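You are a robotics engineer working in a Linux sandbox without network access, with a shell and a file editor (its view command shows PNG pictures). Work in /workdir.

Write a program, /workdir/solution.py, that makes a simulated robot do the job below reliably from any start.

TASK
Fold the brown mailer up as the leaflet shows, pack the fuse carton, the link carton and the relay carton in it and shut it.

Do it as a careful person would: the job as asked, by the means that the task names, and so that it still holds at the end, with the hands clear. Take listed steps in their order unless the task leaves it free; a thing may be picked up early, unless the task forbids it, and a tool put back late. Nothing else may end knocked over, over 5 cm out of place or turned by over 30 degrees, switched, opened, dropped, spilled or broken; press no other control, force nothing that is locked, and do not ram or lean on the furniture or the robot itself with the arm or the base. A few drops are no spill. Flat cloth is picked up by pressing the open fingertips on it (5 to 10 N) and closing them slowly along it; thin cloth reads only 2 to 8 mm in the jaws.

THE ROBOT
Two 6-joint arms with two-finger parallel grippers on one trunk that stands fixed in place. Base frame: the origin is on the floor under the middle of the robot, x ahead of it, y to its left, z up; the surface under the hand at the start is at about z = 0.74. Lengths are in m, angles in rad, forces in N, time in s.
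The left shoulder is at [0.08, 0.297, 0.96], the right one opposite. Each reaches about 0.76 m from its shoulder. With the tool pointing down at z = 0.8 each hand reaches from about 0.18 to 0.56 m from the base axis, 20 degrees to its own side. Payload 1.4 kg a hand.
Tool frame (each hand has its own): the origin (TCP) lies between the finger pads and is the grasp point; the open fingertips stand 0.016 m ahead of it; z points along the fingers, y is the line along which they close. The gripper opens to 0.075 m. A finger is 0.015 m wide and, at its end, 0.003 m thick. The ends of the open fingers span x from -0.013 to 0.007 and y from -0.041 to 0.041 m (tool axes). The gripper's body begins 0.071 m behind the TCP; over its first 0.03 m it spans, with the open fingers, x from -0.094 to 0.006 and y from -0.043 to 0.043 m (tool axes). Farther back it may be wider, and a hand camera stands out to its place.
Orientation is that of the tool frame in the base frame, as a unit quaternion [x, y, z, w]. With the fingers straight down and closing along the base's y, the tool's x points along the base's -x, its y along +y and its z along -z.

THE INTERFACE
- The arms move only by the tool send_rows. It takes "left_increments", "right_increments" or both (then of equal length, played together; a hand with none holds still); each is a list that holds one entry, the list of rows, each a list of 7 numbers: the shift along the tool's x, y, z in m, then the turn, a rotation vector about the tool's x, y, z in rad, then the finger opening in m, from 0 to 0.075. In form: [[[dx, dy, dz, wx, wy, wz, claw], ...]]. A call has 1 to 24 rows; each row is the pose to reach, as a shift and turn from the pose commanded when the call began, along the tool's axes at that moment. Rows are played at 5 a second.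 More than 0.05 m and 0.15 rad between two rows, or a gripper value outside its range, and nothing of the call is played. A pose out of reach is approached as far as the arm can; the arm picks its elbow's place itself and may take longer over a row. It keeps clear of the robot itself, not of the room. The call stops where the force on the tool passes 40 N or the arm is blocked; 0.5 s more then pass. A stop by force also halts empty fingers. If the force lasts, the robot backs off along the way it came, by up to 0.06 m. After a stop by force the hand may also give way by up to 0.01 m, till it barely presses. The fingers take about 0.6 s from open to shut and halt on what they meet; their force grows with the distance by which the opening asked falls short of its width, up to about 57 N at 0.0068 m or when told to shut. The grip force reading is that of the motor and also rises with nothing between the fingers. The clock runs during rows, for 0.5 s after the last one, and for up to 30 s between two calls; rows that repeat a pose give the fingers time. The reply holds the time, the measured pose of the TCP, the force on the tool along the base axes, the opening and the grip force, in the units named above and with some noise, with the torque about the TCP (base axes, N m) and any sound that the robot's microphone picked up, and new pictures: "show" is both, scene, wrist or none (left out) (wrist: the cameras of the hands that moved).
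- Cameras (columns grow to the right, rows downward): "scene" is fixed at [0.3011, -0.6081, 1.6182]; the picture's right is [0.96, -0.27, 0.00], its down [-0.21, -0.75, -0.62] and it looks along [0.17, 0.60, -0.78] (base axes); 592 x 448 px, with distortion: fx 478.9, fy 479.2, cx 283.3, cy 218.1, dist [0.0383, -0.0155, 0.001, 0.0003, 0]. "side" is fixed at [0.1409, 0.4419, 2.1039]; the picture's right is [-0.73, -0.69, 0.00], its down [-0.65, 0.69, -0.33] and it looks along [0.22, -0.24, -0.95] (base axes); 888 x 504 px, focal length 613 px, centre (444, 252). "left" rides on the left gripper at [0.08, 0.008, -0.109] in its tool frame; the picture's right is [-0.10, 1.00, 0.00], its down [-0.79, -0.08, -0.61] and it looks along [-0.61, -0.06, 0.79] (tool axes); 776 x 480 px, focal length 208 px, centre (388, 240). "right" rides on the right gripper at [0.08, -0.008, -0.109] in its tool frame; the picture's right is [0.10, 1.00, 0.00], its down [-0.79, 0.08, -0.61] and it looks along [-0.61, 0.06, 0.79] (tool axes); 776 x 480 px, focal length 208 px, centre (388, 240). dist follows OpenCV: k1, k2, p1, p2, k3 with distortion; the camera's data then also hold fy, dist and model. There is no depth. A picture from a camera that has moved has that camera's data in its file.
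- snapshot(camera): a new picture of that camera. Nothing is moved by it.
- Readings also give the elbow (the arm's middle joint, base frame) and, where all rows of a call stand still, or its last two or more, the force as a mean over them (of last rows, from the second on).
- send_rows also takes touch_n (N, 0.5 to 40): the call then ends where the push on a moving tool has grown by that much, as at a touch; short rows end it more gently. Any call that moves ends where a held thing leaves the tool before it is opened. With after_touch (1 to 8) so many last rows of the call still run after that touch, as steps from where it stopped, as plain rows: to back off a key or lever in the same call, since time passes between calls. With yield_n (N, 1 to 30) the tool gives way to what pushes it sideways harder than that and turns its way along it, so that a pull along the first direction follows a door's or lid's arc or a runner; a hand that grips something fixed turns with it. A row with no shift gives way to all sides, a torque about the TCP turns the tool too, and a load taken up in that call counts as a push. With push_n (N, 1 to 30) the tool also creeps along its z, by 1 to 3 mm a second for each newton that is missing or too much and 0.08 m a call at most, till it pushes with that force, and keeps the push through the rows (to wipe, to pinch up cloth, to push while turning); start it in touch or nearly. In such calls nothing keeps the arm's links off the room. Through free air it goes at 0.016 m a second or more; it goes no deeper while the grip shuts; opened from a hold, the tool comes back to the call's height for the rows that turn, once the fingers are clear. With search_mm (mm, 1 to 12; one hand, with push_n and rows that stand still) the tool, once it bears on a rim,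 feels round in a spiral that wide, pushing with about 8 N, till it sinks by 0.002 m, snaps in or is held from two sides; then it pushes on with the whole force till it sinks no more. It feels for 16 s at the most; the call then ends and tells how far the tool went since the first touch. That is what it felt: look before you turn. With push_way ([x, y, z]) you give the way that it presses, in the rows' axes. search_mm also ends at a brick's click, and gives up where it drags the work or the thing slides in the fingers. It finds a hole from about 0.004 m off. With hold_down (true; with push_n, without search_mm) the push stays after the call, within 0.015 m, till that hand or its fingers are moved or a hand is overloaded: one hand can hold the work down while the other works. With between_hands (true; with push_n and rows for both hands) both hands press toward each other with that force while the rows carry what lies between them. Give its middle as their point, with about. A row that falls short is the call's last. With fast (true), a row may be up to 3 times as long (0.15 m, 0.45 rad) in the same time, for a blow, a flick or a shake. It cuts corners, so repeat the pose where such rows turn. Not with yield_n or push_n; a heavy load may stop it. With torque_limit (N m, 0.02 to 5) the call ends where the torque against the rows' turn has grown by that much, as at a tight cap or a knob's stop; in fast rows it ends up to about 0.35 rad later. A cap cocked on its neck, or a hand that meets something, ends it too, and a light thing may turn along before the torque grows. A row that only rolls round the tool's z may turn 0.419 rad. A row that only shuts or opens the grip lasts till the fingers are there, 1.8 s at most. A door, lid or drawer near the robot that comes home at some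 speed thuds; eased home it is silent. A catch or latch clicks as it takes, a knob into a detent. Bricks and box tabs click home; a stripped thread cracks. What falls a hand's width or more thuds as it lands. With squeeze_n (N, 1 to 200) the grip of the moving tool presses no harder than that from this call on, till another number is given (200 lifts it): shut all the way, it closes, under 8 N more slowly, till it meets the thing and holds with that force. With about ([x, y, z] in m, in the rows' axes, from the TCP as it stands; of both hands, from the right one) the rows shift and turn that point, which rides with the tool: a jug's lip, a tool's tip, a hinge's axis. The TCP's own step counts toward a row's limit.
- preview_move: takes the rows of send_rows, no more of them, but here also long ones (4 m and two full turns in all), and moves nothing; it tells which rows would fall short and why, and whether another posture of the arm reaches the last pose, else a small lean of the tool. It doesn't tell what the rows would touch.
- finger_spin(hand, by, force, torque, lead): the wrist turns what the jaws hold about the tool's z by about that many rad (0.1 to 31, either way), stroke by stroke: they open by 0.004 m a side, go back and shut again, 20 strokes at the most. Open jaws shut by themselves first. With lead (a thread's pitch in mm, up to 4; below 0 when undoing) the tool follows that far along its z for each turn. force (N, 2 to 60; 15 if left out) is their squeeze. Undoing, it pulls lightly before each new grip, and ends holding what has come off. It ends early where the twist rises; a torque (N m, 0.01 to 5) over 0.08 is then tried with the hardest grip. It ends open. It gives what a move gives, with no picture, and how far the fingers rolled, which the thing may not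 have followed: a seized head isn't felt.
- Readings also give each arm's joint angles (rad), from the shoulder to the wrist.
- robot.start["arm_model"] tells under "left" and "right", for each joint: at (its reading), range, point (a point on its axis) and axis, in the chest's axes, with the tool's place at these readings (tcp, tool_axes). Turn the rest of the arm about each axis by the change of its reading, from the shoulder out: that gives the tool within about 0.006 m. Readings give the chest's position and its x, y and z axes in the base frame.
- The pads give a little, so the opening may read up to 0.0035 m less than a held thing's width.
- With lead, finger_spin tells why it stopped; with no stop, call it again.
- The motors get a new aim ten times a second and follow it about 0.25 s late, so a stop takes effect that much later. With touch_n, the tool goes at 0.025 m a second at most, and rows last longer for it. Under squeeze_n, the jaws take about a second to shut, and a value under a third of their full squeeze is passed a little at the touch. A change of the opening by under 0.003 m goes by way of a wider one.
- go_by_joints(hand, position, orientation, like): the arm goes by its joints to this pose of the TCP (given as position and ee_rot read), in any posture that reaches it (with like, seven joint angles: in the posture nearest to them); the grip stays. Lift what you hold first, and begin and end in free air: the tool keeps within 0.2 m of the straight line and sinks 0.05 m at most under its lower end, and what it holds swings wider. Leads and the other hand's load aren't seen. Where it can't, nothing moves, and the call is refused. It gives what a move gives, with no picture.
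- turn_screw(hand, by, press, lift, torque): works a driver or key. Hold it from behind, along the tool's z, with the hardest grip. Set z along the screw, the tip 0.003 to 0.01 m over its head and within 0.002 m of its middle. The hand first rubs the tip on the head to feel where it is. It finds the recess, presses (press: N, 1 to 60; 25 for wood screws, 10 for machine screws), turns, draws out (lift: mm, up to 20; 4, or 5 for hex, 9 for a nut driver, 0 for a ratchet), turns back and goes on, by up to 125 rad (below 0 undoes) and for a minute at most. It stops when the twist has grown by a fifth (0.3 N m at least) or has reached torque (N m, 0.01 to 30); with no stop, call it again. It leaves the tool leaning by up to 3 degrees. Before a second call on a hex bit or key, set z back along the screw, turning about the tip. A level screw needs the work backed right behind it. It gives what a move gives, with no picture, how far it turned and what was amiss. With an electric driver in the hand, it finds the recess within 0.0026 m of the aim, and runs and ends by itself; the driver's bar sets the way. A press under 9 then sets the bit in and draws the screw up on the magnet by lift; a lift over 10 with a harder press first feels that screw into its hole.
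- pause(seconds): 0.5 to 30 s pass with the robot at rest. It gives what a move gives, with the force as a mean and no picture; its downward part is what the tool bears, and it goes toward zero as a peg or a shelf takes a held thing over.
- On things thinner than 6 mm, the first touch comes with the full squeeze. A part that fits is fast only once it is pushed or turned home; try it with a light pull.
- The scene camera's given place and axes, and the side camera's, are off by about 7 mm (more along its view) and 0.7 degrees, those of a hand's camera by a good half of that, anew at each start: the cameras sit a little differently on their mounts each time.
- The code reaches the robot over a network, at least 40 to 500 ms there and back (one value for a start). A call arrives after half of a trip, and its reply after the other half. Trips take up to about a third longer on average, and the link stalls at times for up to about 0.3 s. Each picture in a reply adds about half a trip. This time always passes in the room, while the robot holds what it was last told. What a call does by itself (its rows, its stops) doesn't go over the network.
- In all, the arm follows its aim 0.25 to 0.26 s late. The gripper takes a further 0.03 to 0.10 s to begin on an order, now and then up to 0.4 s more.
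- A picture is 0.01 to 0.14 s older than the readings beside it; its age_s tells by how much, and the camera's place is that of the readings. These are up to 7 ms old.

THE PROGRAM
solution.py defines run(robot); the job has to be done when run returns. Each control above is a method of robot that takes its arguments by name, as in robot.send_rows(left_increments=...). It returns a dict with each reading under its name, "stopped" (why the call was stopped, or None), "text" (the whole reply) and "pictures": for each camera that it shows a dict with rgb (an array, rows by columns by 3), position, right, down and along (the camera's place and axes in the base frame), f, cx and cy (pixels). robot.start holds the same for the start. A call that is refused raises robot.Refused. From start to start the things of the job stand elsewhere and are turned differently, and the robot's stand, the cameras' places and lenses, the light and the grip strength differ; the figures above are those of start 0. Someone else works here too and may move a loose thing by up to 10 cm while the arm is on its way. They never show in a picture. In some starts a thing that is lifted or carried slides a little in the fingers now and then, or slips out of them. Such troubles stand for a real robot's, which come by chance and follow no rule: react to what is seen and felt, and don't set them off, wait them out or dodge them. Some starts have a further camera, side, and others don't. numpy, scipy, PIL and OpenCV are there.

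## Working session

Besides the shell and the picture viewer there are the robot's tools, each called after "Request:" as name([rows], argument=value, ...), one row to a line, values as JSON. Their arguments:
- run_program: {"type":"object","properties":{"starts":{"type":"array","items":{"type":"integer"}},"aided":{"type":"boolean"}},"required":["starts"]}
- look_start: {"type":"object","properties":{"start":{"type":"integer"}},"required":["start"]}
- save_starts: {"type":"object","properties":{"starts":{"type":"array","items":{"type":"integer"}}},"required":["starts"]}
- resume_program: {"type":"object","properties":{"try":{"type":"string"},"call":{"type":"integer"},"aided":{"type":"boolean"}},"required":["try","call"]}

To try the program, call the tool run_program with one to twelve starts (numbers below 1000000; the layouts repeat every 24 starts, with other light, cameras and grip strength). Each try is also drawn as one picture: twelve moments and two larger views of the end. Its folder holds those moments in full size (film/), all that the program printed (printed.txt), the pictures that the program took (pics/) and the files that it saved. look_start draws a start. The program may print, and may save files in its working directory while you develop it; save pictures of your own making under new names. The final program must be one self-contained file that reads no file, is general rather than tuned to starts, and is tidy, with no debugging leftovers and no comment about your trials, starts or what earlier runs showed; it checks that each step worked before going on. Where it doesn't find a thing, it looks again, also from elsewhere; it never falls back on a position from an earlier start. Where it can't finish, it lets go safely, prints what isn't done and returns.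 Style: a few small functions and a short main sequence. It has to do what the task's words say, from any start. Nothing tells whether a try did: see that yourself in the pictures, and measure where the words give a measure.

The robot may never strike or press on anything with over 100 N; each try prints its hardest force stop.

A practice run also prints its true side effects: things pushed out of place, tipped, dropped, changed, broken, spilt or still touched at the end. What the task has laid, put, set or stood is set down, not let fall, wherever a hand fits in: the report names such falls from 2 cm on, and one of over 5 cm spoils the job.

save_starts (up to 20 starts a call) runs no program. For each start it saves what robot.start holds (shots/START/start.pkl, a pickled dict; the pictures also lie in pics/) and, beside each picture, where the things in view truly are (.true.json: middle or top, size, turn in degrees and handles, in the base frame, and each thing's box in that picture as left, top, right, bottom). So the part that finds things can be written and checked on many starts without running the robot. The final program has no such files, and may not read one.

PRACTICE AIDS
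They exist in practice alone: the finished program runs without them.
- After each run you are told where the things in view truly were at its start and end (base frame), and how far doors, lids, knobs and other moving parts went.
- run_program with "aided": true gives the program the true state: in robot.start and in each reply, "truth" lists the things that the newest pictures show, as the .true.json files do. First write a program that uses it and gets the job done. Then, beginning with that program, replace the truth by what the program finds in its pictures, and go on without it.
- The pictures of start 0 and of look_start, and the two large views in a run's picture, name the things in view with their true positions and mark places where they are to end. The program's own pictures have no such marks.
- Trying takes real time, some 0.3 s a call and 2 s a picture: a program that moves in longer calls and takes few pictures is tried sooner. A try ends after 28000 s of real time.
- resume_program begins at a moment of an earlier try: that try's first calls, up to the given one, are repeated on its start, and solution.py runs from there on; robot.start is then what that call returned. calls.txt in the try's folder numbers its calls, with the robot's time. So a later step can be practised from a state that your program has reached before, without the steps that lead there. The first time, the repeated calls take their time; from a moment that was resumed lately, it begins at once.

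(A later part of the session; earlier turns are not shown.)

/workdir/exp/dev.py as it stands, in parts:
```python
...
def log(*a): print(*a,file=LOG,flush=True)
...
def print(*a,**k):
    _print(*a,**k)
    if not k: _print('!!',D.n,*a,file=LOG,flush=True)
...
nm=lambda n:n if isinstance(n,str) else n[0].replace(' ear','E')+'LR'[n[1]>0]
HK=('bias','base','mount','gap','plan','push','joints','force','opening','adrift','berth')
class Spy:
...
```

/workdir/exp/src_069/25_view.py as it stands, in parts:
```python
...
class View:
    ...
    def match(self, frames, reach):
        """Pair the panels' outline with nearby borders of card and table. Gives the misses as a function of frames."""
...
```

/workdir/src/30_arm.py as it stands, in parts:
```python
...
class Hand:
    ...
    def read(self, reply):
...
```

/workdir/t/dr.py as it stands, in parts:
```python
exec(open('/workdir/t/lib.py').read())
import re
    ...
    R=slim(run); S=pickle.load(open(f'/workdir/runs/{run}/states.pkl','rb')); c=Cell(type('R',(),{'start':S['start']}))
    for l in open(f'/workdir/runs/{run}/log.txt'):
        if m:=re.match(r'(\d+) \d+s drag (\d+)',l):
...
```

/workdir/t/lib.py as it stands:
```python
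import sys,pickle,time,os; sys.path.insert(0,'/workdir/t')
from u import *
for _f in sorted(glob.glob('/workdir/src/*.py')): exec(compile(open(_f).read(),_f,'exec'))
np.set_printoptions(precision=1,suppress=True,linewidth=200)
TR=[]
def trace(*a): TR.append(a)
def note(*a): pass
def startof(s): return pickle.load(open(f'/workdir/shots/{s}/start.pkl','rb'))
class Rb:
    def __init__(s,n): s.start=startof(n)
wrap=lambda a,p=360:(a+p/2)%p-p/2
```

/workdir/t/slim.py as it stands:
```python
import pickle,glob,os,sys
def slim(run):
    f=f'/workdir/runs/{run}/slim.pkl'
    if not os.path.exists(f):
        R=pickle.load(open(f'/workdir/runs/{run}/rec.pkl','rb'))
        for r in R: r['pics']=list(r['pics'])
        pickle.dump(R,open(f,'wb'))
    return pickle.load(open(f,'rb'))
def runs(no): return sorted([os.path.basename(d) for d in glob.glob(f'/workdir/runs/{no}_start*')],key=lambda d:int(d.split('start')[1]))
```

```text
truly, at the end (base frame, m): brown mailer middle [0.431, 0.015, 0.741], turned -92.0 degrees; fuse carton middle [0.435, 0.068, 0.757], turned -3.0 degrees; brown mailer inside top [0.435, 0.015, 0.743], turned -92.0 degrees; link carton middle [0.432, -0.031, 0.755], turned 177.0 degrees; relay carton middle [0.432, 0.02, 0.758], turned -2.0 degrees; brown mailer left lid wing middle [0.441, 0.104, 0.841], turned to 96.8 degrees (shut 90.0, open 0.0); brown mailer left wall top middle [0.434, 0.116, 0.805], turned to 84.7 degrees (shut 90.0, open 0.0); brown mailer left front ear middle [0.402, 0.117, 0.772], turned to 89.5 degrees (shut 90.0, open 0.0); brown mailer left outer wall middle [0.435, 0.119, 0.773], turned to 89.6 degrees (shut 90.0, open 0.0); brown mailer left inner wall middle [0.434, 0.112, 0.774], turned to 94.7 degrees (shut 90.0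, open 0.0); brown mailer right lid wing middle [0.434, -0.074, 0.841], turned to 97.4 degrees (shut 90.0, open 0.0); brown mailer right wall top middle [0.427, -0.085, 0.805], turned to 90.3 degrees (shut 90.0, open 0.0); brown mailer right front ear middle [0.394, -0.083, 0.772], turned to 89.6 degrees (shut 90.0, open 0.0); brown mailer left back ear middle [0.467, 0.114, 0.771], turned to 89.5 degrees (shut 90.0, open 0.0); brown mailer right outer wall middle [0.426, -0.088, 0.773], turned to 89.6 degrees (shut 90.0, open 0.0); brown mailer right inner wall middle [0.427, -0.081, 0.773], turned to 89.0 degrees (shut 90.0, open 0.0)
truly, parts that move: brown mailer left outer wall turns from 90 (shut) to 0 (open) degrees: -0 at the start, -0 to 90.6 on the way, 89.6 at the end; brown mailer left wall top turns from 90 (shut) to 0 (open) degrees: 0 at the start, -0.1 to 90.9 on the way, 84.7 at the end; brown mailer left front ear turns from 90 (shut) to 0 (open) degrees: -0 at the start, -4.5 to 153 on the way, 89.5 at the end; brown mailer right front ear turns from 90 (shut) to 0 (open) degrees: -0 at the start, -4.5 to 154.9 on the way, 89.6 at the end; brown mailer left inner wall turns from 90 (shut) to 0 (open) degrees: 0 at the start, 0 to 109.3 on the way, 94.7 at the end; brown mailer front wall turns from 90 (shut) to 0 (open) degrees: 0 at the start, 0 to 137.8 on the way, 90.1 at the end; brown mailer right outer wall turns from 90 (shut) to 0 (open) degrees: -0 at the start, -0.1 to 90.4 on the way, 89.6 at the end; brown mailer right wall top turns from 90 (shut) to 0 (open) degrees: 0 at the start, 0 to 99.1 on the way, 90.3 at the end
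shut: row 1 steps farther than a row can; nothing moved
shut: the right hand cannot reach [430. 189. 864.]
shut: the right hand cannot reach [430. 189. 864.]
shut: the right hand cannot reach [430. 189. 864.]
Stopped, as shut keeps going wrong. Not done: shutting the mailer.
Traceback (most recent call last):
  File "solution.py", line 1408, in run
    pickle.dump(REC,open('rec.pkl','wb')); pickle.dump(dict(D.S,start=D.start),open('states.pkl','wb'))
                                           ~~~~~~~~~~~^^^^^^^^^^^^^^^^^^^^^^^^^^^^^^^^^^^^^^^^^^^^^^^^^
_pickle.PicklingError: Can't pickle <class '<run_path>.Step'>: import of module '<run_path>' failed

start 56: the program crashed; ended at 1131 s after 595 calls; force stops 0; side effects: none; picture: runs/072_start56/film.png
truly, at the start (base frame, m): brown mailer middle [0.417, -0.091, 0.741], turned -111.0 degrees; fuse carton middle [0.49, 0.317, 0.754], turned 81.0 degrees; brown mailer inside top [0.421, -0.093, 0.743], turned -111.0 degrees; link carton middle [0.429, -0.424, 0.752], turned 53.0 degrees; relay carton middle [0.385, 0.239, 0.755], turned -139.0 degrees; brown mailer left front ear middle [0.38, 0.059, 0.741], turned to -0.0 degrees (shut 90.0, open 0.0); brown mailer right front ear middle [0.288, -0.176, 0.741], turned to -0.0 degrees (shut 90.0, open 0.0); brown mailer right outer wall middle [0.368, -0.217, 0.741], turned to -0.0 degrees (shut 90.0, open 0.0); brown mailer left wall top middle [0.479, 0.067, 0.741], turned to 0.0 degrees (shut 90.0, open 0.0); brown mailer right wall top middle [0.355, -0.25, 0.741], turned to 0.0 degrees (shut 90.0, open 0.0); brown mailer left outer wall middle [0.466, 0.034, 0.741], turned to -0.0 degrees (shut 90.0, open 0.0); brown mailer front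 wall middle [0.333, -0.059, 0.741], turned to 0.0 degrees (shut 90.0, open 0.0); brown mailer left inner wall middle [0.491, 0.099, 0.741], turned to 0.0 degrees (shut 90.0, open 0.0); brown mailer right inner wall middle [0.343, -0.282, 0.741], turned to 0.0 degrees (shut 90.0, open 0.0); brown mailer right back ear middle [0.454, -0.241, 0.741], turned to 0.0 degrees (shut 90.0, open 0.0); brown mailer back wall middle [0.501, -0.124, 0.741], turned to -0.0 degrees (shut 90.0, open 0.0)
truly, at the end (base frame, m): brown mailer middle [0.424, 0.0, 0.741], turned -90.0 degrees; fuse carton middle [0.426, 0.051, 0.757], turned 0.0 degrees; brown mailer inside top [0.428, 0.0, 0.743], turned -90.0 degrees; link carton middle [0.425, -0.046, 0.755], turned 0.0 degrees; brown mailer left wall top middle [0.424, 0.101, 0.805], turned to 87.7 degrees (shut 90.0, open 0.0); brown mailer left front ear middle [0.39, 0.1, 0.772], turned to 89.5 degrees (shut 90.0, open 0.0); brown mailer right wall top middle [0.424, -0.1, 0.805], turned to 88.7 degrees (shut 90.0, open 0.0); brown mailer left outer wall middle [0.424, 0.104, 0.773], turned to 89.6 degrees (shut 90.0, open 0.0); brown mailer right front ear middle [0.391, -0.1, 0.772], turned to 89.7 degrees (shut 90.0, open 0.0); brown mailer left inner wall middle [0.424, 0.097, 0.774], turned to 91.6 degrees (shut 90.0, open 0.0); brown mailer right outer wall middle [0.424, -0.103, 0.773], turned to 89.6 degrees (shut 90.0, open 0.0); brown mailer left lid wing middle [0.424, 0.089, 0.779], turned to 97.4 degrees (shut 90.0, open 0.0); brown mailer right inner wall middle [0.424, -0.096, 0.774], turned to 90.7 degrees (shut 90.0, open 0.0); brown mailer left back ear middle [0.456, 0.101, 0.771], turned to 89.5 degrees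 (shut 90.0, open 0.0); brown mailer right lid wing middle [0.425, -0.089, 0.779], turned to 96.7 degrees (shut 90.0, open 0.0); brown mailer front wall middle [0.364, 0.0, 0.773], turned to 89.1 degrees (shut 90.0, open 0.0)
truly, parts that move: brown mailer left front ear turns from 90 (shut) to 0 (open) degrees: -0 at the start, -5.3 to 152.7 on the way, 89.5 at the end; brown mailer right front ear turns from 90 (shut) to 0 (open) degrees: -0 at the start, -5.3 to 153.4 on the way, 89.7 at the end; brown mailer right outer wall turns from 90 (shut) to 0 (open) degrees: -0 at the start, -0.1 to 90.5 on the way, 89.6 at the end; brown mailer left wall top turns from 90 (shut) to 0 (open) degrees: 0 at the start, -0.1 to 99 on the way, 87.7 at the end; brown mailer right wall top turns from 90 (shut) to 0 (open) degrees: 0 at the start, -0.1 to 90.1 on the way, 88.7 at the end; brown mailer left outer wall turns from 90 (shut) to 0 (open) degrees: -0 at the start, -0 to 90.4 on the way, 89.6 at the end; brown mailer front wall turns from 90 (shut) to 0 (open) degrees: 0 at the start, 0 to 138.3 on the way, 89.1 at the end; brown mailer left inner wall turns from 90 (shut) to 0 (open) degrees: 0 at the start, 0 to 101.2 on the way, 91.6 at the end
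The mailer is folded, packed and shut.
Traceback (most recent call last):
  File "solution.py", line 1408, in run
    pickle.dump(REC,open('rec.pkl','wb')); pickle.dump(dict(D.S,start=D.start),open('states.pkl','wb'))
                                           ~~~~~~~~~~~^^^^^^^^^^^^^^^^^^^^^^^^^^^^^^^^^^^^^^^^^^^^^^^^^
_pickle.PicklingError: Can't pickle <class '<run_path>.Step'>: import of module '<run_path>' failed

start 57: the program crashed; ended at 1116 s after 577 calls; force stops 0; side effects: none; picture: runs/072_start57/film.png
truly, at the start (base frame, m): brown mailer middle [0.512, -0.004, 0.741], turned 155.0 degrees; fuse carton middle [0.562, 0.26, 0.754], turned -122.0 degrees; brown mailer inside top [0.51, -0.007, 0.743], turned 155.0 degrees; link carton middle [0.574, -0.313, 0.752], turned 36.0 degrees; relay carton middle [0.39, 0.201, 0.755], turned 35.0 degrees; brown mailer right lid wing middle [0.331, -0.118, 0.741], turned to 0.0 degrees (shut 90.0, open 0.0); brown mailer right back ear middle [0.36, -0.031, 0.741], turned to 0.0 degrees (shut 90.0, open 0.0); brown mailer lid middle [0.436, -0.166, 0.741], turned to -0.0 degrees (shut 90.0, open 0.0); brown mailer right inner wall middle [0.327, 0.083, 0.741], turned to -0.0 degrees (shut 90.0, open 0.0); brown mailer tuck flap middle [0.4, -0.243, 0.741], turned to -0.0 degrees (shut 90.0, open 0.0); brown mailer back wall middle [0.473, -0.086, 0.741], turned to -0.0 degrees (shut 90.0, open 0.0); brown mailer right wall top middle [0.358, 0.068, 0.741], turned to -0.0 degrees (shut 90.0, open 0.0); brown mailer right outer wall middle [0.389, 0.054, 0.741], turned to -0.0 degrees (shut 90.0, open 0.0); brown mailer right front ear middle [0.435, 0.131, 0.741], turned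 to -0.0 degrees (shut 90.0, open 0.0); brown mailer left lid wing middle [0.54, -0.216, 0.741], turned to 0.0 degrees (shut 90.0, open 0.0); brown mailer left back ear middle [0.588, -0.138, 0.741], turned to 0.0 degrees (shut 90.0, open 0.0)
truly, at the end (base frame, m): brown mailer middle [0.437, 0.009, 0.741], turned -93.0 degrees; fuse carton middle [0.441, 0.059, 0.757], turned 176.0 degrees; brown mailer inside top [0.441, 0.008, 0.743], turned -93.0 degrees; link carton middle [0.437, -0.042, 0.755], turned 0.0 degrees; relay carton middle [0.438, 0.01, 0.758], turned -3.0 degrees; brown mailer left lid wing middle [0.449, 0.097, 0.842], turned to 98.6 degrees (shut 90.0, open 0.0); brown mailer left wall top middle [0.442, 0.109, 0.805], turned to 82.6 degrees (shut 90.0, open 0.0); brown mailer left front ear middle [0.41, 0.11, 0.772], turned to 89.5 degrees (shut 90.0, open 0.0); brown mailer right lid wing middle [0.44, -0.081, 0.842], turned to 96.1 degrees (shut 90.0, open 0.0); brown mailer left outer wall middle [0.443, 0.112, 0.773], turned to 89.6 degrees (shut 90.0, open 0.0); brown mailer right wall top middle [0.432, -0.092, 0.805], turned to 85.4 degrees (shut 90.0, open 0.0); brown mailer left inner wall middle [0.442, 0.105, 0.774], turned to 96.7 degrees (shut 90.0, open 0.0); brown mailer right outer wall middle [0.432, -0.095, 0.773], turned to 89.6 degrees (shut 90.0, open 0.0); brown mailer left back ear middle [0.474, 0.107, 0.771], turned to 89.5 degrees (shut 90.0, open 0.0); brown mailer right inner wall middle [0.432, -0.088, 0.774], turned to 94.0 degrees (shut 90.0, open 0.0); brown mailer right back ear middle [0.464, -0.093, 0.771], turned to 89.5 degrees (shut 90.0, open 0.0)
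truly, parts that move: brown mailer right lid wing turns from 90 (shut) to 0 (open) degrees: 0 at the start, 0 to 166.3 on the way, 96.1 at the end; brown mailer right back ear turns from 90 (shut) to 0 (open) degrees: 0 at the start, -3.1 to 144.8 on the way, 89.5 at the end; brown mailer lid turns from 90 (shut) to 0 (open) degrees: -0 at the start, -22.1 to 58.9 on the way, 30.7 at the end; brown mailer right inner wall turns from 90 (shut) to 0 (open) degrees: -0 at the start, -0 to 105.5 on the way, 94 at the end; brown mailer tuck flap turns from 90 (shut) to 0 (open) degrees: -0 at the start, -31.1 to 104.4 on the way, 56.4 at the end; brown mailer back wall turns from 90 (shut) to 0 (open) degrees: -0 at the start, -0.1 to 136.6 on the way, 91.2 at the end; brown mailer right wall top turns from 90 (shut) to 0 (open) degrees: -0 at the start, -0 to 89.7 on the way, 85.4 at the end; brown mailer right outer wall turns from 90 (shut) to 0 (open) degrees: -0 at the start, -0.5 to 90.5 on the way, 89.6 at the end
shut: row 1 steps farther than a row can; nothing moved
shut: the right hand cannot reach [443. 185. 864.]
shut: the right hand cannot reach [442. 185. 864.]
shut: the right hand cannot reach [442. 185. 864.]
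Stopped, as shut keeps going wrong. Not done: shutting the mailer.
Traceback (most recent call last):
  File "solution.py", line 1408, in run
    pickle.dump(REC,open('rec.pkl','wb')); pickle.dump(dict(D.S,start=D.start),open('states.pkl','wb'))
                                           ~~~~~~~~~~~^^^^^^^^^^^^^^^^^^^^^^^^^^^^^^^^^^^^^^^^^^^^^^^^^
_pickle.PicklingError: Can't pickle <class '<run_path>.Step'>: import of module '<run_path>' failed

start 58: the program crashed; ended at 1320 s after 615 calls; force stops 0; side effects: none; picture: runs/072_start58/film.png
truly, at the start (base frame, m): brown mailer middle [0.446, -0.085, 0.741], turned -64.0 degrees; fuse carton middle [0.38, 0.196, 0.754], turned 23.0 degrees; brown mailer inside top [0.449, -0.084, 0.743], turned -64.0 degrees; link carton middle [0.479, -0.504, 0.752], turned -21.0 degrees; relay carton middle [0.515, 0.193, 0.755], turned -168.0 degrees; brown mailer left inner wall middle [0.358, 0.099, 0.741], turned to 0.0 degrees (shut 90.0, open 0.0); brown mailer left wall top middle [0.373, 0.068, 0.741], turned to 0.0 degrees (shut 90.0, open 0.0); brown mailer left outer wall middle [0.388, 0.036, 0.741], turned to -0.0 degrees (shut 90.0, open 0.0); brown mailer left front ear middle [0.311, -0.01, 0.741], turned to -0.0 degrees (shut 90.0, open 0.0); brown mailer right front ear middle [0.42, -0.238, 0.741], turned to -0.0 degrees (shut 90.0, open 0.0); brown mailer front wall middle [0.364, -0.124, 0.741], turned to 0.0 degrees (shut 90.0, open 0.0); brown mailer left back ear middle [0.472, 0.067, 0.741], turned to 0.0 degrees (shut 90.0, open 0.0); brown mailer right outer wall middle [0.504, -0.207, 0.741], turned to -0.0 degrees (shut 90.0, open 0.0); brown mailer right wall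 top middle [0.519, -0.239, 0.741], turned to 0.0 degrees (shut 90.0, open 0.0); brown mailer right inner wall middle [0.534, -0.27, 0.741], turned to 0.0 degrees (shut 90.0, open 0.0); brown mailer back wall middle [0.528, -0.046, 0.741], turned to -0.0 degrees (shut 90.0, open 0.0)
truly, at the end (base frame, m): brown mailer middle [0.421, 0.009, 0.741], turned -89.0 degrees; brown mailer inside top [0.425, 0.009, 0.743], turned -89.0 degrees; link carton middle [0.424, -0.039, 0.755], turned 2.0 degrees; relay carton middle [0.424, 0.012, 0.758], turned -179.0 degrees; brown mailer left wall top middle [0.418, 0.109, 0.805], turned to 80.7 degrees (shut 90.0, open 0.0); brown mailer left front ear middle [0.385, 0.108, 0.772], turned to 89.5 degrees (shut 90.0, open 0.0); brown mailer right wall top middle [0.423, -0.091, 0.805], turned to 88.2 degrees (shut 90.0, open 0.0); brown mailer left outer wall middle [0.418, 0.112, 0.773], turned to 89.6 degrees (shut 90.0, open 0.0); brown mailer right front ear middle [0.39, -0.092, 0.772], turned to 89.7 degrees (shut 90.0, open 0.0); brown mailer left inner wall middle [0.418, 0.105, 0.775], turned to 98.5 degrees (shut 90.0, open 0.0); brown mailer left lid wing middle [0.419, 0.097, 0.779], turned to 98.5 degrees (shut 90.0, open 0.0); brown mailer right outer wall middle [0.424, -0.095, 0.773], turned to 89.6 degrees (shut 90.0, open 0.0); brown mailer left back ear middle [0.45, 0.11, 0.771], turned to 89.5 degrees (shut 90.0, open 0.0); brown mailer right inner wall middle [0.423, -0.088, 0.774], turned to 91.1 degrees (shut 90.0, open 0.0); brown mailer right lid wing middle [0.424, -0.084, 0.779], turned to 89.2 degrees (shut 90.0, open 0.0); brown mailer right back ear middle [0.455, -0.091, 0.771], turned to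 89.5 degrees (shut 90.0, open 0.0)
truly, parts that move: brown mailer left inner wall turns from 90 (shut) to 0 (open) degrees: 0 at the start, 0 to 106.9 on the way, 98.5 at the end; brown mailer left wall top turns from 90 (shut) to 0 (open) degrees: 0 at the start, 0 to 90.7 on the way, 80.7 at the end; brown mailer left outer wall turns from 90 (shut) to 0 (open) degrees: -0 at the start, -1.5 to 90.5 on the way, 89.6 at the end; brown mailer left front ear turns from 90 (shut) to 0 (open) degrees: -0 at the start, -5.1 to 153.9 on the way, 89.5 at the end; brown mailer right front ear turns from 90 (shut) to 0 (open) degrees: -0 at the start, -5.1 to 154.6 on the way, 89.7 at the end; brown mailer front wall turns from 90 (shut) to 0 (open) degrees: 0 at the start, 0 to 138.2 on the way, 89.1 at the end; brown mailer left back ear turns from 90 (shut) to 0 (open) degrees: 0 at the start, -3 to 146.4 on the way, 89.5 at the end; brown mailer right outer wall turns from 90 (shut) to 0 (open) degrees: -0 at the start, -0.1 to 90.5 on the way, 89.6 at the end
park: the link carton is not in the fingers
The mailer is folded, packed and shut.
Traceback (most recent call last):
  File "solution.py", line 1408, in run
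    pickle.dump(REC,open('rec.pkl','wb')); pickle.dump(dict(D.S,start=D.start),open('states.pkl','wb'))
                                           ~~~~~~~~~~~^^^^^^^^^^^^^^^^^^^^^^^^^^^^^^^^^^^^^^^^^^^^^^^^^
_pickle.PicklingError: Can't pickle <class '<run_path>.Step'>: import of module '<run_path>' failed

start 59: the program crashed; ended at 1282 s after 570 calls; force stops 0; side effects: none; picture: runs/072_start59/film.png
truly, at the start (base frame, m): brown mailer middle [0.48, 0.016, 0.741], turned 171.0 degrees; fuse carton middle [0.378, 0.247, 0.754], turned 160.0 degrees; brown mailer inside top [0.48, 0.012, 0.743], turned 171.0 degrees; link carton middle [0.46, -0.346, 0.752], turned -41.0 degrees; relay carton middle [0.434, 0.36, 0.755], turned -155.0 degrees; brown mailer right front ear middle [0.37, 0.124, 0.741], turned to -0.0 degrees (shut 90.0, open 0.0); brown mailer right back ear middle [0.341, -0.052, 0.741], turned to 0.0 degrees (shut 90.0, open 0.0); brown mailer right lid wing middle [0.338, -0.143, 0.741], turned to 0.0 degrees (shut 90.0, open 0.0); brown mailer right inner wall middle [0.279, 0.049, 0.741], turned to -0.0 degrees (shut 90.0, open 0.0); brown mailer right wall top middle [0.313, 0.043, 0.741], turned to -0.0 degrees (shut 90.0, open 0.0); brown mailer right outer wall middle [0.347, 0.037, 0.741], turned to -0.0 degrees (shut 90.0, open 0.0); brown mailer front wall middle [0.495, 0.105, 0.741], turned to 0.0 degrees (shut 90.0, open 0.0); brown mailer back wall middle [0.466, -0.074, 0.741], turned to -0.0 degrees (shut 90.0, open 0.0); brown mailer lid middle [0.452, -0.161, 0.741], turned to -0.0 degrees (shut 90.0, open 0.0); brown mailer tuck flap middle [0.438, -0.245, 0.741], turned to -0.0 degrees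 (shut 90.0, open 0.0); brown mailer left front ear middle [0.619, 0.084, 0.741], turned to -0.0 degrees (shut 90.0, open 0.0)
truly, at the end (base frame, m): brown mailer middle [0.421, 0.008, 0.741], turned -88.0 degrees; brown mailer inside top [0.425, 0.008, 0.743], turned -88.0 degrees; link carton middle [0.425, -0.04, 0.755], turned 3.0 degrees; relay carton middle [0.422, 0.011, 0.758], turned -178.0 degrees; brown mailer left wall top middle [0.418, 0.108, 0.805], turned to 84.6 degrees (shut 90.0, open 0.0); brown mailer left front ear middle [0.385, 0.107, 0.772], turned to 89.5 degrees (shut 90.0, open 0.0); brown mailer right wall top middle [0.423, -0.092, 0.805], turned to 82.0 degrees (shut 90.0, open 0.0); brown mailer left outer wall middle [0.418, 0.111, 0.773], turned to 89.6 degrees (shut 90.0, open 0.0); brown mailer right front ear middle [0.39, -0.093, 0.772], turned to 89.5 degrees (shut 90.0, open 0.0); brown mailer left inner wall middle [0.418, 0.104, 0.774], turned to 94.7 degrees (shut 90.0, open 0.0); brown mailer left lid wing middle [0.419, 0.096, 0.779], turned to 98.1 degrees (shut 90.0, open 0.0); brown mailer right outer wall middle [0.423, -0.096, 0.773], turned to 89.6 degrees (shut 90.0, open 0.0); brown mailer left back ear middle [0.45, 0.109, 0.771], turned to 89.5 degrees (shut 90.0, open 0.0); brown mailer right inner wall middle [0.423, -0.089, 0.774], turned to 97.3 degrees (shut 90.0, open 0.0); brown mailer right back ear middle [0.455, -0.091, 0.771], turned to 89.5 degrees (shut 90.0, open 0.0); brown mailer lid middle [0.421, 0.008, 0.802], turned to 91.1 degrees (shut 90.0, open 0.0)
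truly, parts that move: brown mailer right front ear turns from 90 (shut) to 0 (open) degrees: -0 at the start, -4.2 to 155.5 on the way, 89.5 at the end; brown mailer right back ear turns from 90 (shut) to 0 (open) degrees: 0 at the start, -2.4 to 147 on the way, 89.5 at the end; brown mailer right lid wing turns from 90 (shut) to 0 (open) degrees: 0 at the start, 0 to 165.1 on the way, 97.2 at the end; brown mailer right inner wall turns from 90 (shut) to 0 (open) degrees: -0 at the start, -0.1 to 106.6 on the way, 97.3 at the end; brown mailer right wall top turns from 90 (shut) to 0 (open) degrees: -0 at the start, -0.1 to 88.3 on the way, 82 at the end; brown mailer right outer wall turns from 90 (shut) to 0 (open) degrees: -0 at the start, -0.2 to 90.5 on the way, 89.6 at the end; brown mailer front wall turns from 90 (shut) to 0 (open) degrees: 0 at the start, 0 to 137.6 on the way, 89.1 at the end; brown mailer back wall turns from 90 (shut) to 0 (open) degrees: -0 at the start, -0.1 to 136.1 on the way, 91.2 at the end
The mailer is folded, packed and shut.
Traceback (most recent call last):
  File "solution.py", line 1408, in run
    pickle.dump(REC,open('rec.pkl','wb')); pickle.dump(dict(D.S,start=D.start),open('states.pkl','wb'))
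                                           ~~~~~~~~~~~^^^^^^^^^^^^^^^^^^^^^^^^^^^^^^^^^^^^^^^^^^^^^^^^^
_pickle.PicklingError: Can't pickle <class '<run_path>.Step'>: import of module '<run_path>' failed
```

```bash
cd /workdir; sed -i "s/,'adrift','berth')/,'adrift')/" exp/dev.py; for n in 50 52 55 57; do echo "--- $n"; grep -A24 "== shut" runs/072_start$n/log.txt | cut -c1-150; done
```

```text
--- 50
534 == shut -1 1011s
535 1014s left r e[-1 -1 0] F[-2 4 -2] g25.7  wingL=98
540    look 557 0.55 [-0.  1. -1.]   
544 1027s holds r e[1 -3 -2] F[7 -3 26] g8.4 (425, 5, -90, 0) backER=91 frontER=91
548    look 445 0.38 [-0. -0. -0.]   
551 1037s upright l e[-1 2 0] F[0 3 7] g1.9  tuck=3 lid=7
552 1041s tuck bent l e[1 0 1] F[-5 -3 5] g1.9 (426, 5, -91, 0) tuck=107 lid=-25
554 1045s left l e[1 0 1] F[1 3 0] g39.8 (426, 5, -90, 0) tuck=53 lid=-3
558    look 444 0.34 [-0. -0. -1.] tuck+5  
560 1057s lead (47, 12, -5) l e[1 9 3] F[3 5 1] g0.0  lid=41 backER=90
561 1058s lead (48, 14, -5) l e[2 4 2] F[0 1 1] g52.3 (425, 6, -90, 0) tuck=59 lid=43
562 1060s lead (50, 26, 19) l e[2 -3 1] F[2 2 1] g50.7  tuck=87 lid=50
563 1062s lead (53, 36, 28) l e[2 -9 -1] F[0 -4 5] g40.3  tuck=106 lid=57
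564 1064s lead (71, 37, 44) l e[3 -4 -2] F[0 -5 4] g42.3  tuck=114 lid=73
  # 565 {'stopped in row 5 (left hand)': 'the held thing left the tool; the commanded pose is now the measured one'} stopped in row 5 (left hand): the
!! 565 shut: row 1 steps farther than a row can; nothing moved
579    look 1081 0.57 [ -1.  -0. 179.] lid+12 back-4 tuck-46 BAD 
!! 579 shut: the right hand cannot reach [424. 180. 864.]
585    look 1077 0.55 [ -0.  -1. 179.] lid+12 tuck-50 BAD 
!! 585 shut: the right hand cannot reach [424. 180. 864.]
591    look 1097 0.51 [ -0.  -1. 179.] lid+12 tuck-51 BAD 
!! 591 shut: the right hand cannot reach [424. 180. 864.]
!! 593 Stopped, as shut keeps going wrong. Not done: shutting the mailer.
END 593 1094s real 3745s (427, 8, -89, 0) {'fuse carton': (430, 61, 757, -180, 0), 'link carton': (430, -37, 755, -179, 0), 'relay carton': (431, 13, 
--- 52
544 == shut -1 1126s
545 1130s left r e[0 0 -2] F[-2 2 -1] g25.7  lid=-2 back=84 wingL=99
550    look 542 0.44 [-1. -1.  0.]   
554 1144s holds r e[3 -1 -6] F[5 0 20] g10.1 (429, 0, -91, 0) backER=91 frontER=91
558    look 486 0.4 [ 1. -2.  0.]   
561 1156s upright l e[-1 3 -1] F[-1 -4 1] g2.0 (429, 1, -91, 0) lid=7 tuck=4
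562 1160s tuck bent l e[1 -1 3] F[-3 -4 6] g2.2 (430, 1, -91, 0) lid=-22 tuck=104
564 1164s left l e[1 0 2] F[2 3 0] g40.0 (429, 1, -91, 0) lid=0 tuck=52
568    look 532 0.4 [ 2. -3.  0.] tuck+4  
570 1177s lead (47, 12, -5) l e[2 10 2] F[0 5 1] g0.0  lid=41
571 1179s lead (48, 14, -5) l e[2 4 1] F[2 5 0] g52.3 (428, 1, -91, 0) lid=44 tuck=57
572 1181s lead (50, 26, 19) l e[2 -4 0] F[3 2 2] g50.3  lid=51 tuck=84
573 1183s lead (53, 36, 28) l e[2 -8 -5] F[-2 -6 5] g42.0 (429, 1, -91, 0) lid=59 tuck=105
574 1185s lead (71, 37, 44) l e[2 -3 -1] F[-1 -4 6] g41.8  lid=73 tuck=112
575 1186s lead (82, 36, 20) l e[2 0 1] F[-2 -4 3] g38.5  lid=80 tuck=101
  # 576 {'stopped in row 4 (left hand)': 'the held thing left the tool; the commanded pose is now the measured one'} stopped in row 4 (left hand): the
!! 576 shut: row 1 steps farther than a row can; nothing moved
590    look 782 0.8 [  2.  -0. 179.] lid+16 back-3 tuck-41 BAD 
!! 590 shut: the right hand cannot reach [428. 176. 864.]
596    look 778 0.69 [  2.  -1. 179.] lid+15 tuck-41 BAD 
!! 596 shut: the right hand cannot reach [427. 176. 864.]
602    look 788 0.68 [  2.  -1. 179.] lid+15 tuck-41 BAD 
!! 602 shut: the right hand cannot reach [427. 176. 864.]
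!! 604 Stopped, as shut keeps going wrong. Not done: shutting the mailer.
END 604 1222s real 4069s (429, 2, -90, 0) {'fuse carton': (433, 54, 757, -1, 0), 'link carton': (433, -46, 755, -179, 0), 'relay carton': (431, 6, 758
--- 55
554 == shut -1 1212s
555 1215s left r e[0 0 -1] F[-1 -2 -1] g25.5  wingL=97 back=84 lid=-1
560    look 523 0.38 [-1. -1.  0.] front+3  
564 1230s holds r e[3 -3 -7] F[2 0 18] g10.2  outerR=90
568    look 484 0.37 [ 0. -1.  0.]   
571 1243s upright l e[-1 2 -1] F[0 4 8] g2.2 (428, 6, -89, 0) lid=7 tuck=2
572 1247s tuck bent l e[1 -1 2] F[-7 -2 8] g2.2 (429, 6, -90, 0) lid=-23 tuck=105
574 1252s left l e[0 0 0] F[2 2 -2] g40.0  lid=-2 tuck=54
578    look 513 0.31 [ 0. -1.  0.]   
580 1266s lead (47, 12, -5) l e[2 8 2] F[1 4 2] g0.0  rimR=90 innerR=89 back=91 lid=41
581 1267s lead (48, 14, -5) l e[2 4 2] F[2 5 0] g52.1 (428, 6, -89, 0) lid=43 tuck=59
582 1269s lead (50, 26, 19) l e[1 -4 0] F[-1 0 2] g50.2  lid=50 tuck=84
583 1271s lead (53, 36, 28) l e[1 -9 -5] F[-2 -5 4] g45.8  lid=58 tuck=103
  # 584 {'stopped in row 1 (left hand)': 'the held thing left the tool; the commanded pose is now the measured one'} stopped in row 1 (left hand): the
!! 584 shut: row 1 steps farther than a row can; nothing moved
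598    look 640 0.61 [ -0.  -1. 180.] lid+29 tuck+5 BAD 
!! 598 shut: the right hand cannot reach [430. 189. 864.]
604    look 664 0.57 [  -0.   -1. -180.] lid+28 tuck+11 BAD 
!! 604 shut: the right hand cannot reach [430. 189. 864.]
610    look 656 0.57 [  -0.   -1. -180.] lid+27 tuck+17 BAD 
!! 610 shut: the right hand cannot reach [430. 189. 864.]
!! 612 Stopped, as shut keeps going wrong. Not done: shutting the mailer.
END 612 1309s real 4309s (431, 15, -92, 0) {'fuse carton': (435, 68, 757, -3, 0), 'link carton': (432, -31, 755, 177, 0), 'relay carton': (432, 20, 75
--- 57
518 == shut -1 1029s
519 1033s left r e[0 0 -1] F[0 0 -1] g26.6  wingL=99
524    look 746 0.55 [0. 1. 0.]   
528 1046s holds r e[3 -1 -6] F[4 -2 22] g9.8 (434, -3, -90, 0) backER=91 innerR=97 rimR=83
532    look 623 0.55 [ 3. -0.  0.]   
535 1058s upright l e[-1 2 -2] F[-2 -3 2] g2.2  lid=7 innerR=96 tuck=3 rimR=84
536 1061s tuck bent l e[1 -1 3] F[-7 -3 6] g2.2  lid=-22 tuck=104
538 1066s left l e[1 0 1] F[1 3 0] g40.1  lid=-0 tuck=52
542    look 681 0.55 [ 3. -1. -0.] tuck+4  
544 1078s lead (47, 12, -5) l e[2 11 3] F[0 4 2] g0.1 (434, -2, -90, 0) lid=40 innerR=94 back=91 rimR=85
545 1080s lead (48, 14, -5) l e[2 4 2] F[1 3 2] g52.4  lid=44 tuck=58
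546 1082s lead (50, 26, 19) l e[1 -4 -1] F[0 0 2] g50.6  lid=51 tuck=85
547 1084s lead (53, 36, 28) l e[1 -10 -4] F[-2 -6 2] g45.4  lid=58 tuck=101
  # 548 {'stopped in row 2 (left hand)': 'the held thing left the tool; the commanded pose is now the measured one'} stopped in row 2 (left hand): the
!! 548 shut: row 1 steps farther than a row can; nothing moved
562    look 661 0.63 [   3.    1. -180.] lid+25 tuck+13 BAD 
!! 562 shut: the right hand cannot reach [443. 185. 864.]
568    look 702 0.53 [   3.    1. -180.] lid+21 tuck+19 BAD 
!! 568 shut: the right hand cannot reach [442. 185. 864.]
574    look 708 0.56 [   3.    1. -180.] lid+21 tuck+22 BAD 
!! 574 shut: the right hand cannot reach [442. 185. 864.]
!! 576 Stopped, as shut keeps going wrong. Not done: shutting the mailer.
END 576 1116s real 3785s (437, 9, -93, 0) {'fuse carton': (441, 59, 757, 176, 0), 'link carton': (437, -42, 755, 0, 0), 'relay carton': (438, 10, 758,
```

```bash
cd /workdir && echo "--- 54"; grep -A60 "== face_robot" runs/072_start54/log.txt | cut -c1-150; echo "--- 48"; grep -A75 "== roll_side -1" runs/072_start48/log.txt | cut -c1-150
```

```text
--- 54
231 == face_robot 1 439s
235    look 229 0.48 [ -0. -16.  -1.] front+13 back+17 tuck+40 BAD 
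239    look 131 0.65 [ -1. -21.  -6.] front+29 back+19 tuck+40 BAD 
242 450s hold front r e[2 4 -5] F[2 4 5] g2.6 (397, -14, 176, 0) front=89 back=73
249    look 497 0.34 [-1. -0.  0.] front+24 tuck+22 BAD 
249 == fold_ear -1 back ear 459s
253    look 344 0.33 [-1. -0. -0.]   
258 493s over l e[-1 0 1] F[-1 -1 0] g0.1 (414, -8, -90, 0) back=68 backEL=141
263    look 420 0.41 [-1. -1. -0.] tuck+5 backEL+4  
263 == fold_ear -1 front ear 499s
268    look 518 0.48 [ 1. -1. -0.]   
273 536s over l e[-2 0 -1] F[0 0 0] g0.1 (413, -9, -90, 0) frontEL=153 backEL=84
278    look 423 0.36 [ 0.  0. -0.] front-4 frontEL-4  
278 == fold_ear 1 back ear 543s
279 546s left r e[1 0 0] F[0 1 -2] g26.5  front=82 frontEL=92
284    look 346 0.26 [-0. -0. -1.]   
287 557s hold front l e[-1 1 0] F[-1 -3 11] g2.5 (414, -10, -90, 0) front=90
291    look 299 0.35 [-1.  0. -1.]   
296 590s over r e[1 1 0] F[1 -1 0] g0.2  backER=145
301    look 86 0.44 [124.   0.   2.] front+8 back+41 tuck+32 BAD 
301 == fold_ear 1 front ear 597s
!! 301 fold_ear: the right hand cannot reach [ 346. -363.  849.]
313    look 138 1.52 [  -6.   57. -163.] front+4 tuck+6 back+58 BAD the mailer's outline is not found in the pictures
!! 313 fold_ear: the mailer's outline is not found in the pictures
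319    look 420 0.32 [ -2.  -1. 180.] front+17 tuck-4 back+64 BAD 
!! 319 fold_ear: the left hand cannot reach [470. -42. 853.]
325    look 419 0.33 [ -2.  -1. 180.] front+28 tuck-7 back+65 BAD 
!! 325 fold_ear: the left hand cannot reach [461. -42. 850.]
!! 327 Stopped, as fold_ear keeps going wrong. Not done: folding the mailer up, packing the cartons, shutting the mailer.
END 327 626s real 1822s (415, -10, -90, 0) {'fuse carton': (519, 385, 754, -179, 0), 'link carton': (522, -385, 752, 178, 0), 'relay carton': (458, 46
--- 48
360 == roll_side -1 756s
364    look 438 0.36 [-1. -1. -0.]   
367 766s hold front r e[0 1 0] F[-2 -2 10] g2.7 (426, 1, -90, 0) front=89
371    look 408 0.42 [-1.  1. -1.]   
373 772s lifted r e[0 -1 0] F[-1 2 -2] g2.7 (426, 3, -90, 2) 
376 777s down r e[2 -1 -1] F[0 0 19] g2.7 (427, 0, -91, 0) front=91 outerL=6 rimL=4 innerL=3
377 782s under l e[-1 -1 -2] F[-1 -1 1] g0.2  outerL=83 rimL=7 innerL=6 backEL=89
380    look 377 0.43 [-1. -1.  0.] outerL+4  
381 786s 135 l e[2 1 5] F[-2 -3 5] g74.1  outerL=90 rimL=21 innerL=14 backEL=90
383 790s prebent l e[4 3 7] F[0 -1 3] g64.2  rimL=49 innerL=12
385 809s astride 190 l e[0 2 1] F[0 2 0] g53.9 (428, 1, -91, 0) rimL=88 innerL=7
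386 812s steep l e[1 5 3] F[0 -3 2] g27.9  rimL=98 innerL=59
387 815s home l e[8 4 5] F[-6 -3 10] g21.6  frontEL=90 outerL=89 rimL=96 innerL=66
388 816s slid l e[7 4 9] F[-7 -6 22] g21.1  rimL=94 innerL=68
389 818s eased l e[6 4 9] F[-7 -6 24] g20.7  rimL=93 innerL=70
391 823s pressed l e[-4  0 -11] F[3 2 16] g42.8  outerL=83 rimL=30 innerL=101 backEL=89
  # 392 {'stopped in row 7 (left hand)': 'the held thing left the tool; the commanded pose is now the measured one'} stopped in row 7 (left hand): the
393 828s steep l e[-4 0 0] F[-1 0 2] g24.3 (428, 6, -90, 0) outerL=89 rimL=57 innerL=106
  # 394 {'stopped in row 12 (left hand)': 'the held thing left the tool; the commanded pose is now the measured one'} stopped in row 12 (left hand): t
395 834s home l e[-1 0 1] F[-5 1 0] g13.3 (428, 5, -90, 0) outerL=90 rimL=63 innerL=113 backEL=90
396 836s slid l e[-3 0 1] F[0 -1 3] g11.4  rimL=64 innerL=114
397 837s eased l e[-3 0 0] F[0 1 2] g13.5  rimL=63 innerL=112
399 842s pressed l e[-7 -2 -13] F[0 0 22] g44.1  outerL=84 rimL=34 innerL=99 backEL=89
400 846s steep l e[-4 -1 -1] F[-2 0 4] g26.2 (428, 7, -89, 0) outerL=89 rimL=56 innerL=105
401 850s home l e[-4 -1 0] F[-1 0 2] g9.1  outerL=90 rimL=62 innerL=118 backEL=90
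402 851s slid l e[-4 -1 3] F[-3 -4 12] g9.1 (428, 7, -90, 0) 
403 852s eased l e[-4 0 1] F[-1 -1 4] g13.3  innerL=114
405 857s pressed l e[-7 -2 -14] F[-1 -1 25] g44.6 (428, 7, -89, 0) outerL=85 rimL=25 innerL=108 backEL=89
412    look 470 0.38 [ 0. -1. -1.] rimL+19 innerL-17 front-5 BAD 
!! 412 roll_side: the tabs have not gone home
425    look 616 0.39 [ 1.  0. -0.] lid+3  
429    look 441 0.39 [-1. -2. -1.]   
432 900s hold front r e[1 1 -1] F[0 0 9] g2.6 (428, 9, -89, 0) outerL=52 rimL=34 innerL=76 backEL=84 back=86
436    look 345 0.43 [ 1. -1. -1.]   
439 926s astride 190 l e[-4 1 -2] F[-2 -3 0] g52.3  outerL=84 rimL=36 innerL=78 backEL=89
440 929s steep l e[-1 2 2] F[-1 -1 -1] g24.3 (428, 8, -89, 0) outerL=89 rimL=54 innerL=108
441 932s home l e[0 0 2] F[-2 -2 4] g9.2 (428, 9, -89, 0) outerL=90 rimL=61 innerL=119 backEL=90
442 934s slid l e[0 1 3] F[-2 -1 8] g9.3  
443 935s eased l e[0 1 1] F[-1 0 2] g13.3  innerL=116
445 940s pressed l e[-5  0 -10] F[2 1 16] g42.6  outerL=84 rimL=28 innerL=104 backEL=89
446 945s steep l e[-3 0 0] F[-2 -2 1] g26.3 (427, 12, -88, 0) outerL=89 rimL=53 innerL=108
  # 447 {'stopped in row 12 (left hand)': 'the held thing left the tool; the commanded pose is now the measured one'} stopped in row 12 (left hand): t
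  # 448 {'stopped in row 2 (left hand)': 'the held thing left the tool; the commanded pose is now the measured one'} stopped in row 2 (left hand): the
449 950s home l e[0 0 1] F[-2 -2 2] g13.1 (427, 11, -89, 0) outerL=90 rimL=60 innerL=116 backEL=90
  # 450 {'stopped in row 2 (left hand)': 'the held thing left the tool; the commanded pose is now the measured one'} stopped in row 2 (left hand): the
451 953s slid l e[-1 1 1] F[0 0 4] g12.1  
452 954s eased l e[-2 1 1] F[1 1 0] g13.0  rimL=62 innerL=113
454 960s pressed l e[-6 -1 -12] F[1 0 20] g43.5 (428, 11, -89, 0) outerL=84 rimL=27 innerL=106 backEL=89
455 964s steep l e[-4 -1 0] F[-1 -1 2] g26.1 (426, 14, -88, 0) outerL=89 rimL=53 innerL=108
456 968s home l e[-3 0 1] F[-1 0 4] g8.9 (427, 12, -89, 0) outerL=90 rimL=66 innerL=113 backEL=90
457 969s slid l e[-3 0 5] F[-2 -2 13] g9.0  rimL=65 innerL=115
458 971s eased l e[-2 0 0] F[-1 0 2] g13.0  rimL=61
460 976s pressed l e[-7 -2 -13] F[1 0 21] g44.0 (427, 12, -88, 0) outerL=85 rimL=20 innerL=113 backEL=89
467    look 461 0.36 [ 1. -1. -1.] rimL+22 innerL-20 front-4 BAD 
!! 467 roll_side: the tabs have not gone home
480    look 633 0.33 [ 1. -0. -1.] lid+3  
484    look 434 0.36 [-0. -1. -1.]   
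487 1019s hold front r e[1 0 -1] F[1 -3 6] g2.7 (426, 13, -89, 0) outerL=52 rimL=31 innerL=79 backEL=84
491    look 341 0.5 [ 1. -1. -0.]   
494 1045s astride 190 l e[-4 1 -3] F[-2 0 -1] g53.8  outerL=82 rimL=33 innerL=81 backEL=88
495 1048s steep l e[0 1 1] F[-2 -4 1] g27.2  outerL=89 rimL=50 innerL=109 backEL=89
  # 496 {'stopped in row 12 (left hand)': 'the held thing left the tool; the commanded pose is now the measured one'} stopped in row 12 (left hand): t
497 1054s home l e[0 1 1] F[-2 -2 2] g9.0  outerL=90 rimL=60 innerL=119
498 1056s slid l e[0 1 3] F[0 -2 6] g9.0  
499 1057s eased l e[-1 2 1] F[0 -2 3] g13.2  rimL=59 innerL=116
  # 500 {'stopped in row 21 (left hand)': 'the held thing left the tool; the commanded pose is now the measured one'} stopped in row 21 (left hand): t
502 1064s pressed l e[-4 -1 -6] F[-3 0 22] g44.6 (427, 11, -89, 0) outerL=77 rimL=1 innerL=118 backEL=88
  # 503 {'stopped in row 11 (left hand)': 'the force on the tool passed its limit at 46 N (the readings are from after the stop); the commanded pose i
!! 503 roll_side: stopped in row 11 (left hand): the force on the tool passed its limit at 46 N (the readings are from after the stop); the commanded 
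517    look 618 0.45 [ 1. -1. -0.] lid+5 back-3 tuck-3  
521    look 367 0.33 [-0. -3. -0.] lid+5 back-3 tuck-3  
524 1097s hold front r e[1 1 -1] F[-4 2 7] g2.8 (427, 12, -89, 1) outerL=52 rimL=17 innerL=79 back=90
528    look 299 0.41 [ 0. -2. -0.] lid+6 back-3 tuck-3  
531 1122s astride 190 l e[-2 1 -1] F[-1 4 0] g53.8 (427, 12, -89, 0) outerL=86 rimL=22 innerL=87 backEL=89
532 1125s steep l e[0 2 2] F[-2 -2 2] g25.0  outerL=89 rimL=42 innerL=119
533 1128s home l e[0 0 2] F[-1 -2 3] g9.0 (427, 13, -88, 0) outerL=90 rimL=58 innerL=121
```

```bash
cd /workdir
cat > t/tb.py <<'EOF'
exec(open('/workdir/t/lib.py').read())
import re
from slim import slim,runs
for no in sys.argv[1].split(','):
  for run in runs(no):
    R=slim(run); L=open(f'/workdir/runs/{run}/log.txt').read().splitlines(); o=None; out=[]
    for l in L:
        if m:=re.match(r'\d+ == roll_side (-?1)',l): sd=int(m[1]); o=[f'{run[1:3]} {run[9:]} {"LR"[sd>0]}{len(out)+1}']; out.append(o); n0=int(l.split()[0])
        if (m:=re.match(r'(\d+) \d+s (astride 190|steep|home|slid|eased|pressed) [lr] e\[(.*?)\] F\[(.*?)\] g(\S+)',l)) and o and len(o)<8 and '== pack' not in ''.join(L[:L.index(l)]):
            n=int(m[1]); A=R[n-1]['A']; ck=sum(r['r']['text'].count('click') for r in R[n0:n]); n0=n
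            o.append(f"{A['rim',sd]:.0f}/{A['inner',sd]:3.0f}"+(f" g{float(m[5]):2.0f} z{m[4].split()[2]:>2}" if m[2] in('home','slid') else '')+('*' if ck else ' '))
    for o in out: print('|'.join(o))
EOF
python3 t/tb.py 069,072
```

```text
69 36 R1|79/ 12 |90/ 69 |70/110 g 9 z10 |73/107 g 9 z17 |75/104 |81/ 99*
69 36 L2|83/ 11 |99/ 60 |81/ 99 g 9 z 3*|81/ 99 g 9 z 9 |81/ 98 |89/ 90 
69 37 L1|81/ 11 |91/ 69 |69/109 g10 z 9 |73/107 g 9 z11 |74/105 |80/ 99*
69 37 R2|85/ 11 |99/ 60 |81/ 99 g 2 z16*|82/ 99 g 9 z 7 |82/ 98 |90/ 90 
69 38 R1|84/ 13 |95/ 66 |69/111 g 9 z 4 |80/100 g 9 z10*|80/ 99 |82/ 97 
69 38 L2|86/  9 |98/ 56 |82/ 98 g 9 z 1*|83/ 96 g13 z 1 |84/ 96 |95/ 86 
69 39 R1|80/ 16 |89/ 69 |75/105 g 2 z 3 |76/104 g10 z10 |76/103 |80/ 99*
69 39 L2|83/ 10 |98/ 62 |81/ 99 g10 z 4*|82/ 98 g10 z 8 |82/ 97 |95/ 85 
69 40 R1|80/ 14 |90/ 73 |70/110 g 2 z 5 |71/109 g 9 z 8 |70/108 |51/ 80 |69/ 93 
69 40 L2|84/ 10 |98/ 58 |81/100 g10 z 5*|81/ 99 g10 z 8 |81/ 98 |93/ 86 
69 41 L1|75/ 20 |73/ 86 |69/111 g 9 z 2 |69/111 g 9 z 9 |68/108 |46/ 87 |60/104 
69 43 L1|82/ 12 |91/ 68 |70/108 g10 z11 |70/108 g10 z12 |70/108 |56/ 76 |72/ 91 
69 43 R2|86/ 11 |99/ 60 |81/100 g 9 z 6*|82/ 99 g 9 z 5 |82/ 98 |92/ 87 
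69 44 L1|82/ 14 |92/ 68 |75/105 g 9 z 7 |80/100 g 9 z10*|80/ 99 |83/ 97 
69 44 R2|86/ 10 |98/ 61 |81/100 g 2 z17*|81/100 g 9 z 7 |81/ 98 |90/ 89 
69 45 R1|82/ 13 |91/ 71 |70/109 g10 z 8 |76/104 g 9 z15 |78/102 |81/ 98*
69 45 L2|85/ 10 |98/ 63 |70/110 g10 z 2 |76/104 g10 z 9 |79/100 |89/ 91*
69 47 R1|86/ 11 |93/ 68 |80/100 g 2 z 5 |80/100 g 9 z 6*|80/ 99 |83/ 96 
69 47 L2|87/ 11 |99/ 60 |80/100 g10 z 1 |80/100 g10 z 8*|80/ 99 |82/ 97 
72 48 R1|82/ 11 |94/ 66 |70/109 g10 z 9 |79/101 g10 z12 |80/100*|82/ 98 
72 48 L2|88/  7 |98/ 59 |96/ 66 g22 z10 |94/ 68 g21 z22 |93/ 70 |30/101 |57/106 
72 49 L1|79/ 14 |90/ 71 |70/109 g10 z 9 |74/106 g10 z10 |74/105 |80/ 99*
72 49 R2|85/ 11 |99/ 60 |70/109 g10 z12 |80/100 g 9 z10*|80/ 99 |93/ 87 
72 50 L1|81/ 15 |90/ 71 |73/107 g 9 z 3 |76/104 g 9 z 7 |76/103 |80/ 99*
72 50 R2|87/ 10 |99/ 60 |95/ 67 g22 z 9 |94/ 69 g22 z19 |92/ 71 |71/ 60 |89/ 72 
72 51 L1|80/ 17 |85/ 77 |71/109 g 9 z 8 |75/105 g 9 z 5 |75/104 |81/ 98*
72 51 R2|87/ 10 |99/ 60 |82/ 98 g 2 z17*|82/ 98 g 9 z 7 |82/ 97 |94/ 86 
72 52 R1|79/ 11 |92/ 68 |70/109 g10 z10 |69/109 g10 z11 |69/109 |53/ 78 |70/ 91 
72 52 L2|89/ 11 |99/ 60 |69/109 g11 z11 |81/100 g 9 z 6*|80/ 99 |84/ 96 
72 53 L1|80/ 15 |91/ 68 |77/103 g 9 z 7 |80/100 g 9 z 9*|80/100 |82/ 98 
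72 53 R2|91/ 10 |99/ 60 |69/110 g10 z11 |81/ 99 g 9 z11*|81/ 98 |84/ 95 
72 55 L1|82/ 15 |91/ 67 |69/109 g10 z 9 |75/105 g 9 z 4 |75/104 |80/ 99 |82/ 98 
72 55 R2|85/ 11 |99/ 60 |80/100 g 9 z 9*|80/100 g 9 z 9 |80/ 99 |89/ 90 
72 56 R1|80/ 13 |90/ 67 |73/107 g 9 z 5 |78/102 g 9 z 8 |78/101 |84/ 96*
72 56 L2|85/  9 |99/ 60 |79/101 g 9 z 0 |80/100 g 9 z10*|80/ 99 |88/ 92 
72 57 R1|82/ 15 |90/ 69 |75/106 g 9 z 7 |78/102 g 9 z 9 |78/101 |82/ 98*
72 57 L2|92/ 10 |99/ 61 |70/110 g 9 z 7 |81/100 g 9 z 6*|81/ 99 |82/ 97 
72 58 L1|82/ 15 |91/ 70 |73/107 g 9 z 5 |76/104 g 9 z 6 |76/103 |81/ 99*
72 58 R2|86/ 10 |99/ 60 |69/110 g10 z10 |81/ 99 g 2 z16*|81/ 98 |88/ 92 
72 59 R1|78/ 19 |88/ 72 |74/107 g 9 z 2 |78/103 g 9 z 8 |77/102 |82/ 98*
72 59 L2|86/  9 |99/ 60 |94/ 69 g22 z 9 |92/ 71 g22 z22 |88/ 76 |67/ 64 |85/ 76 
```

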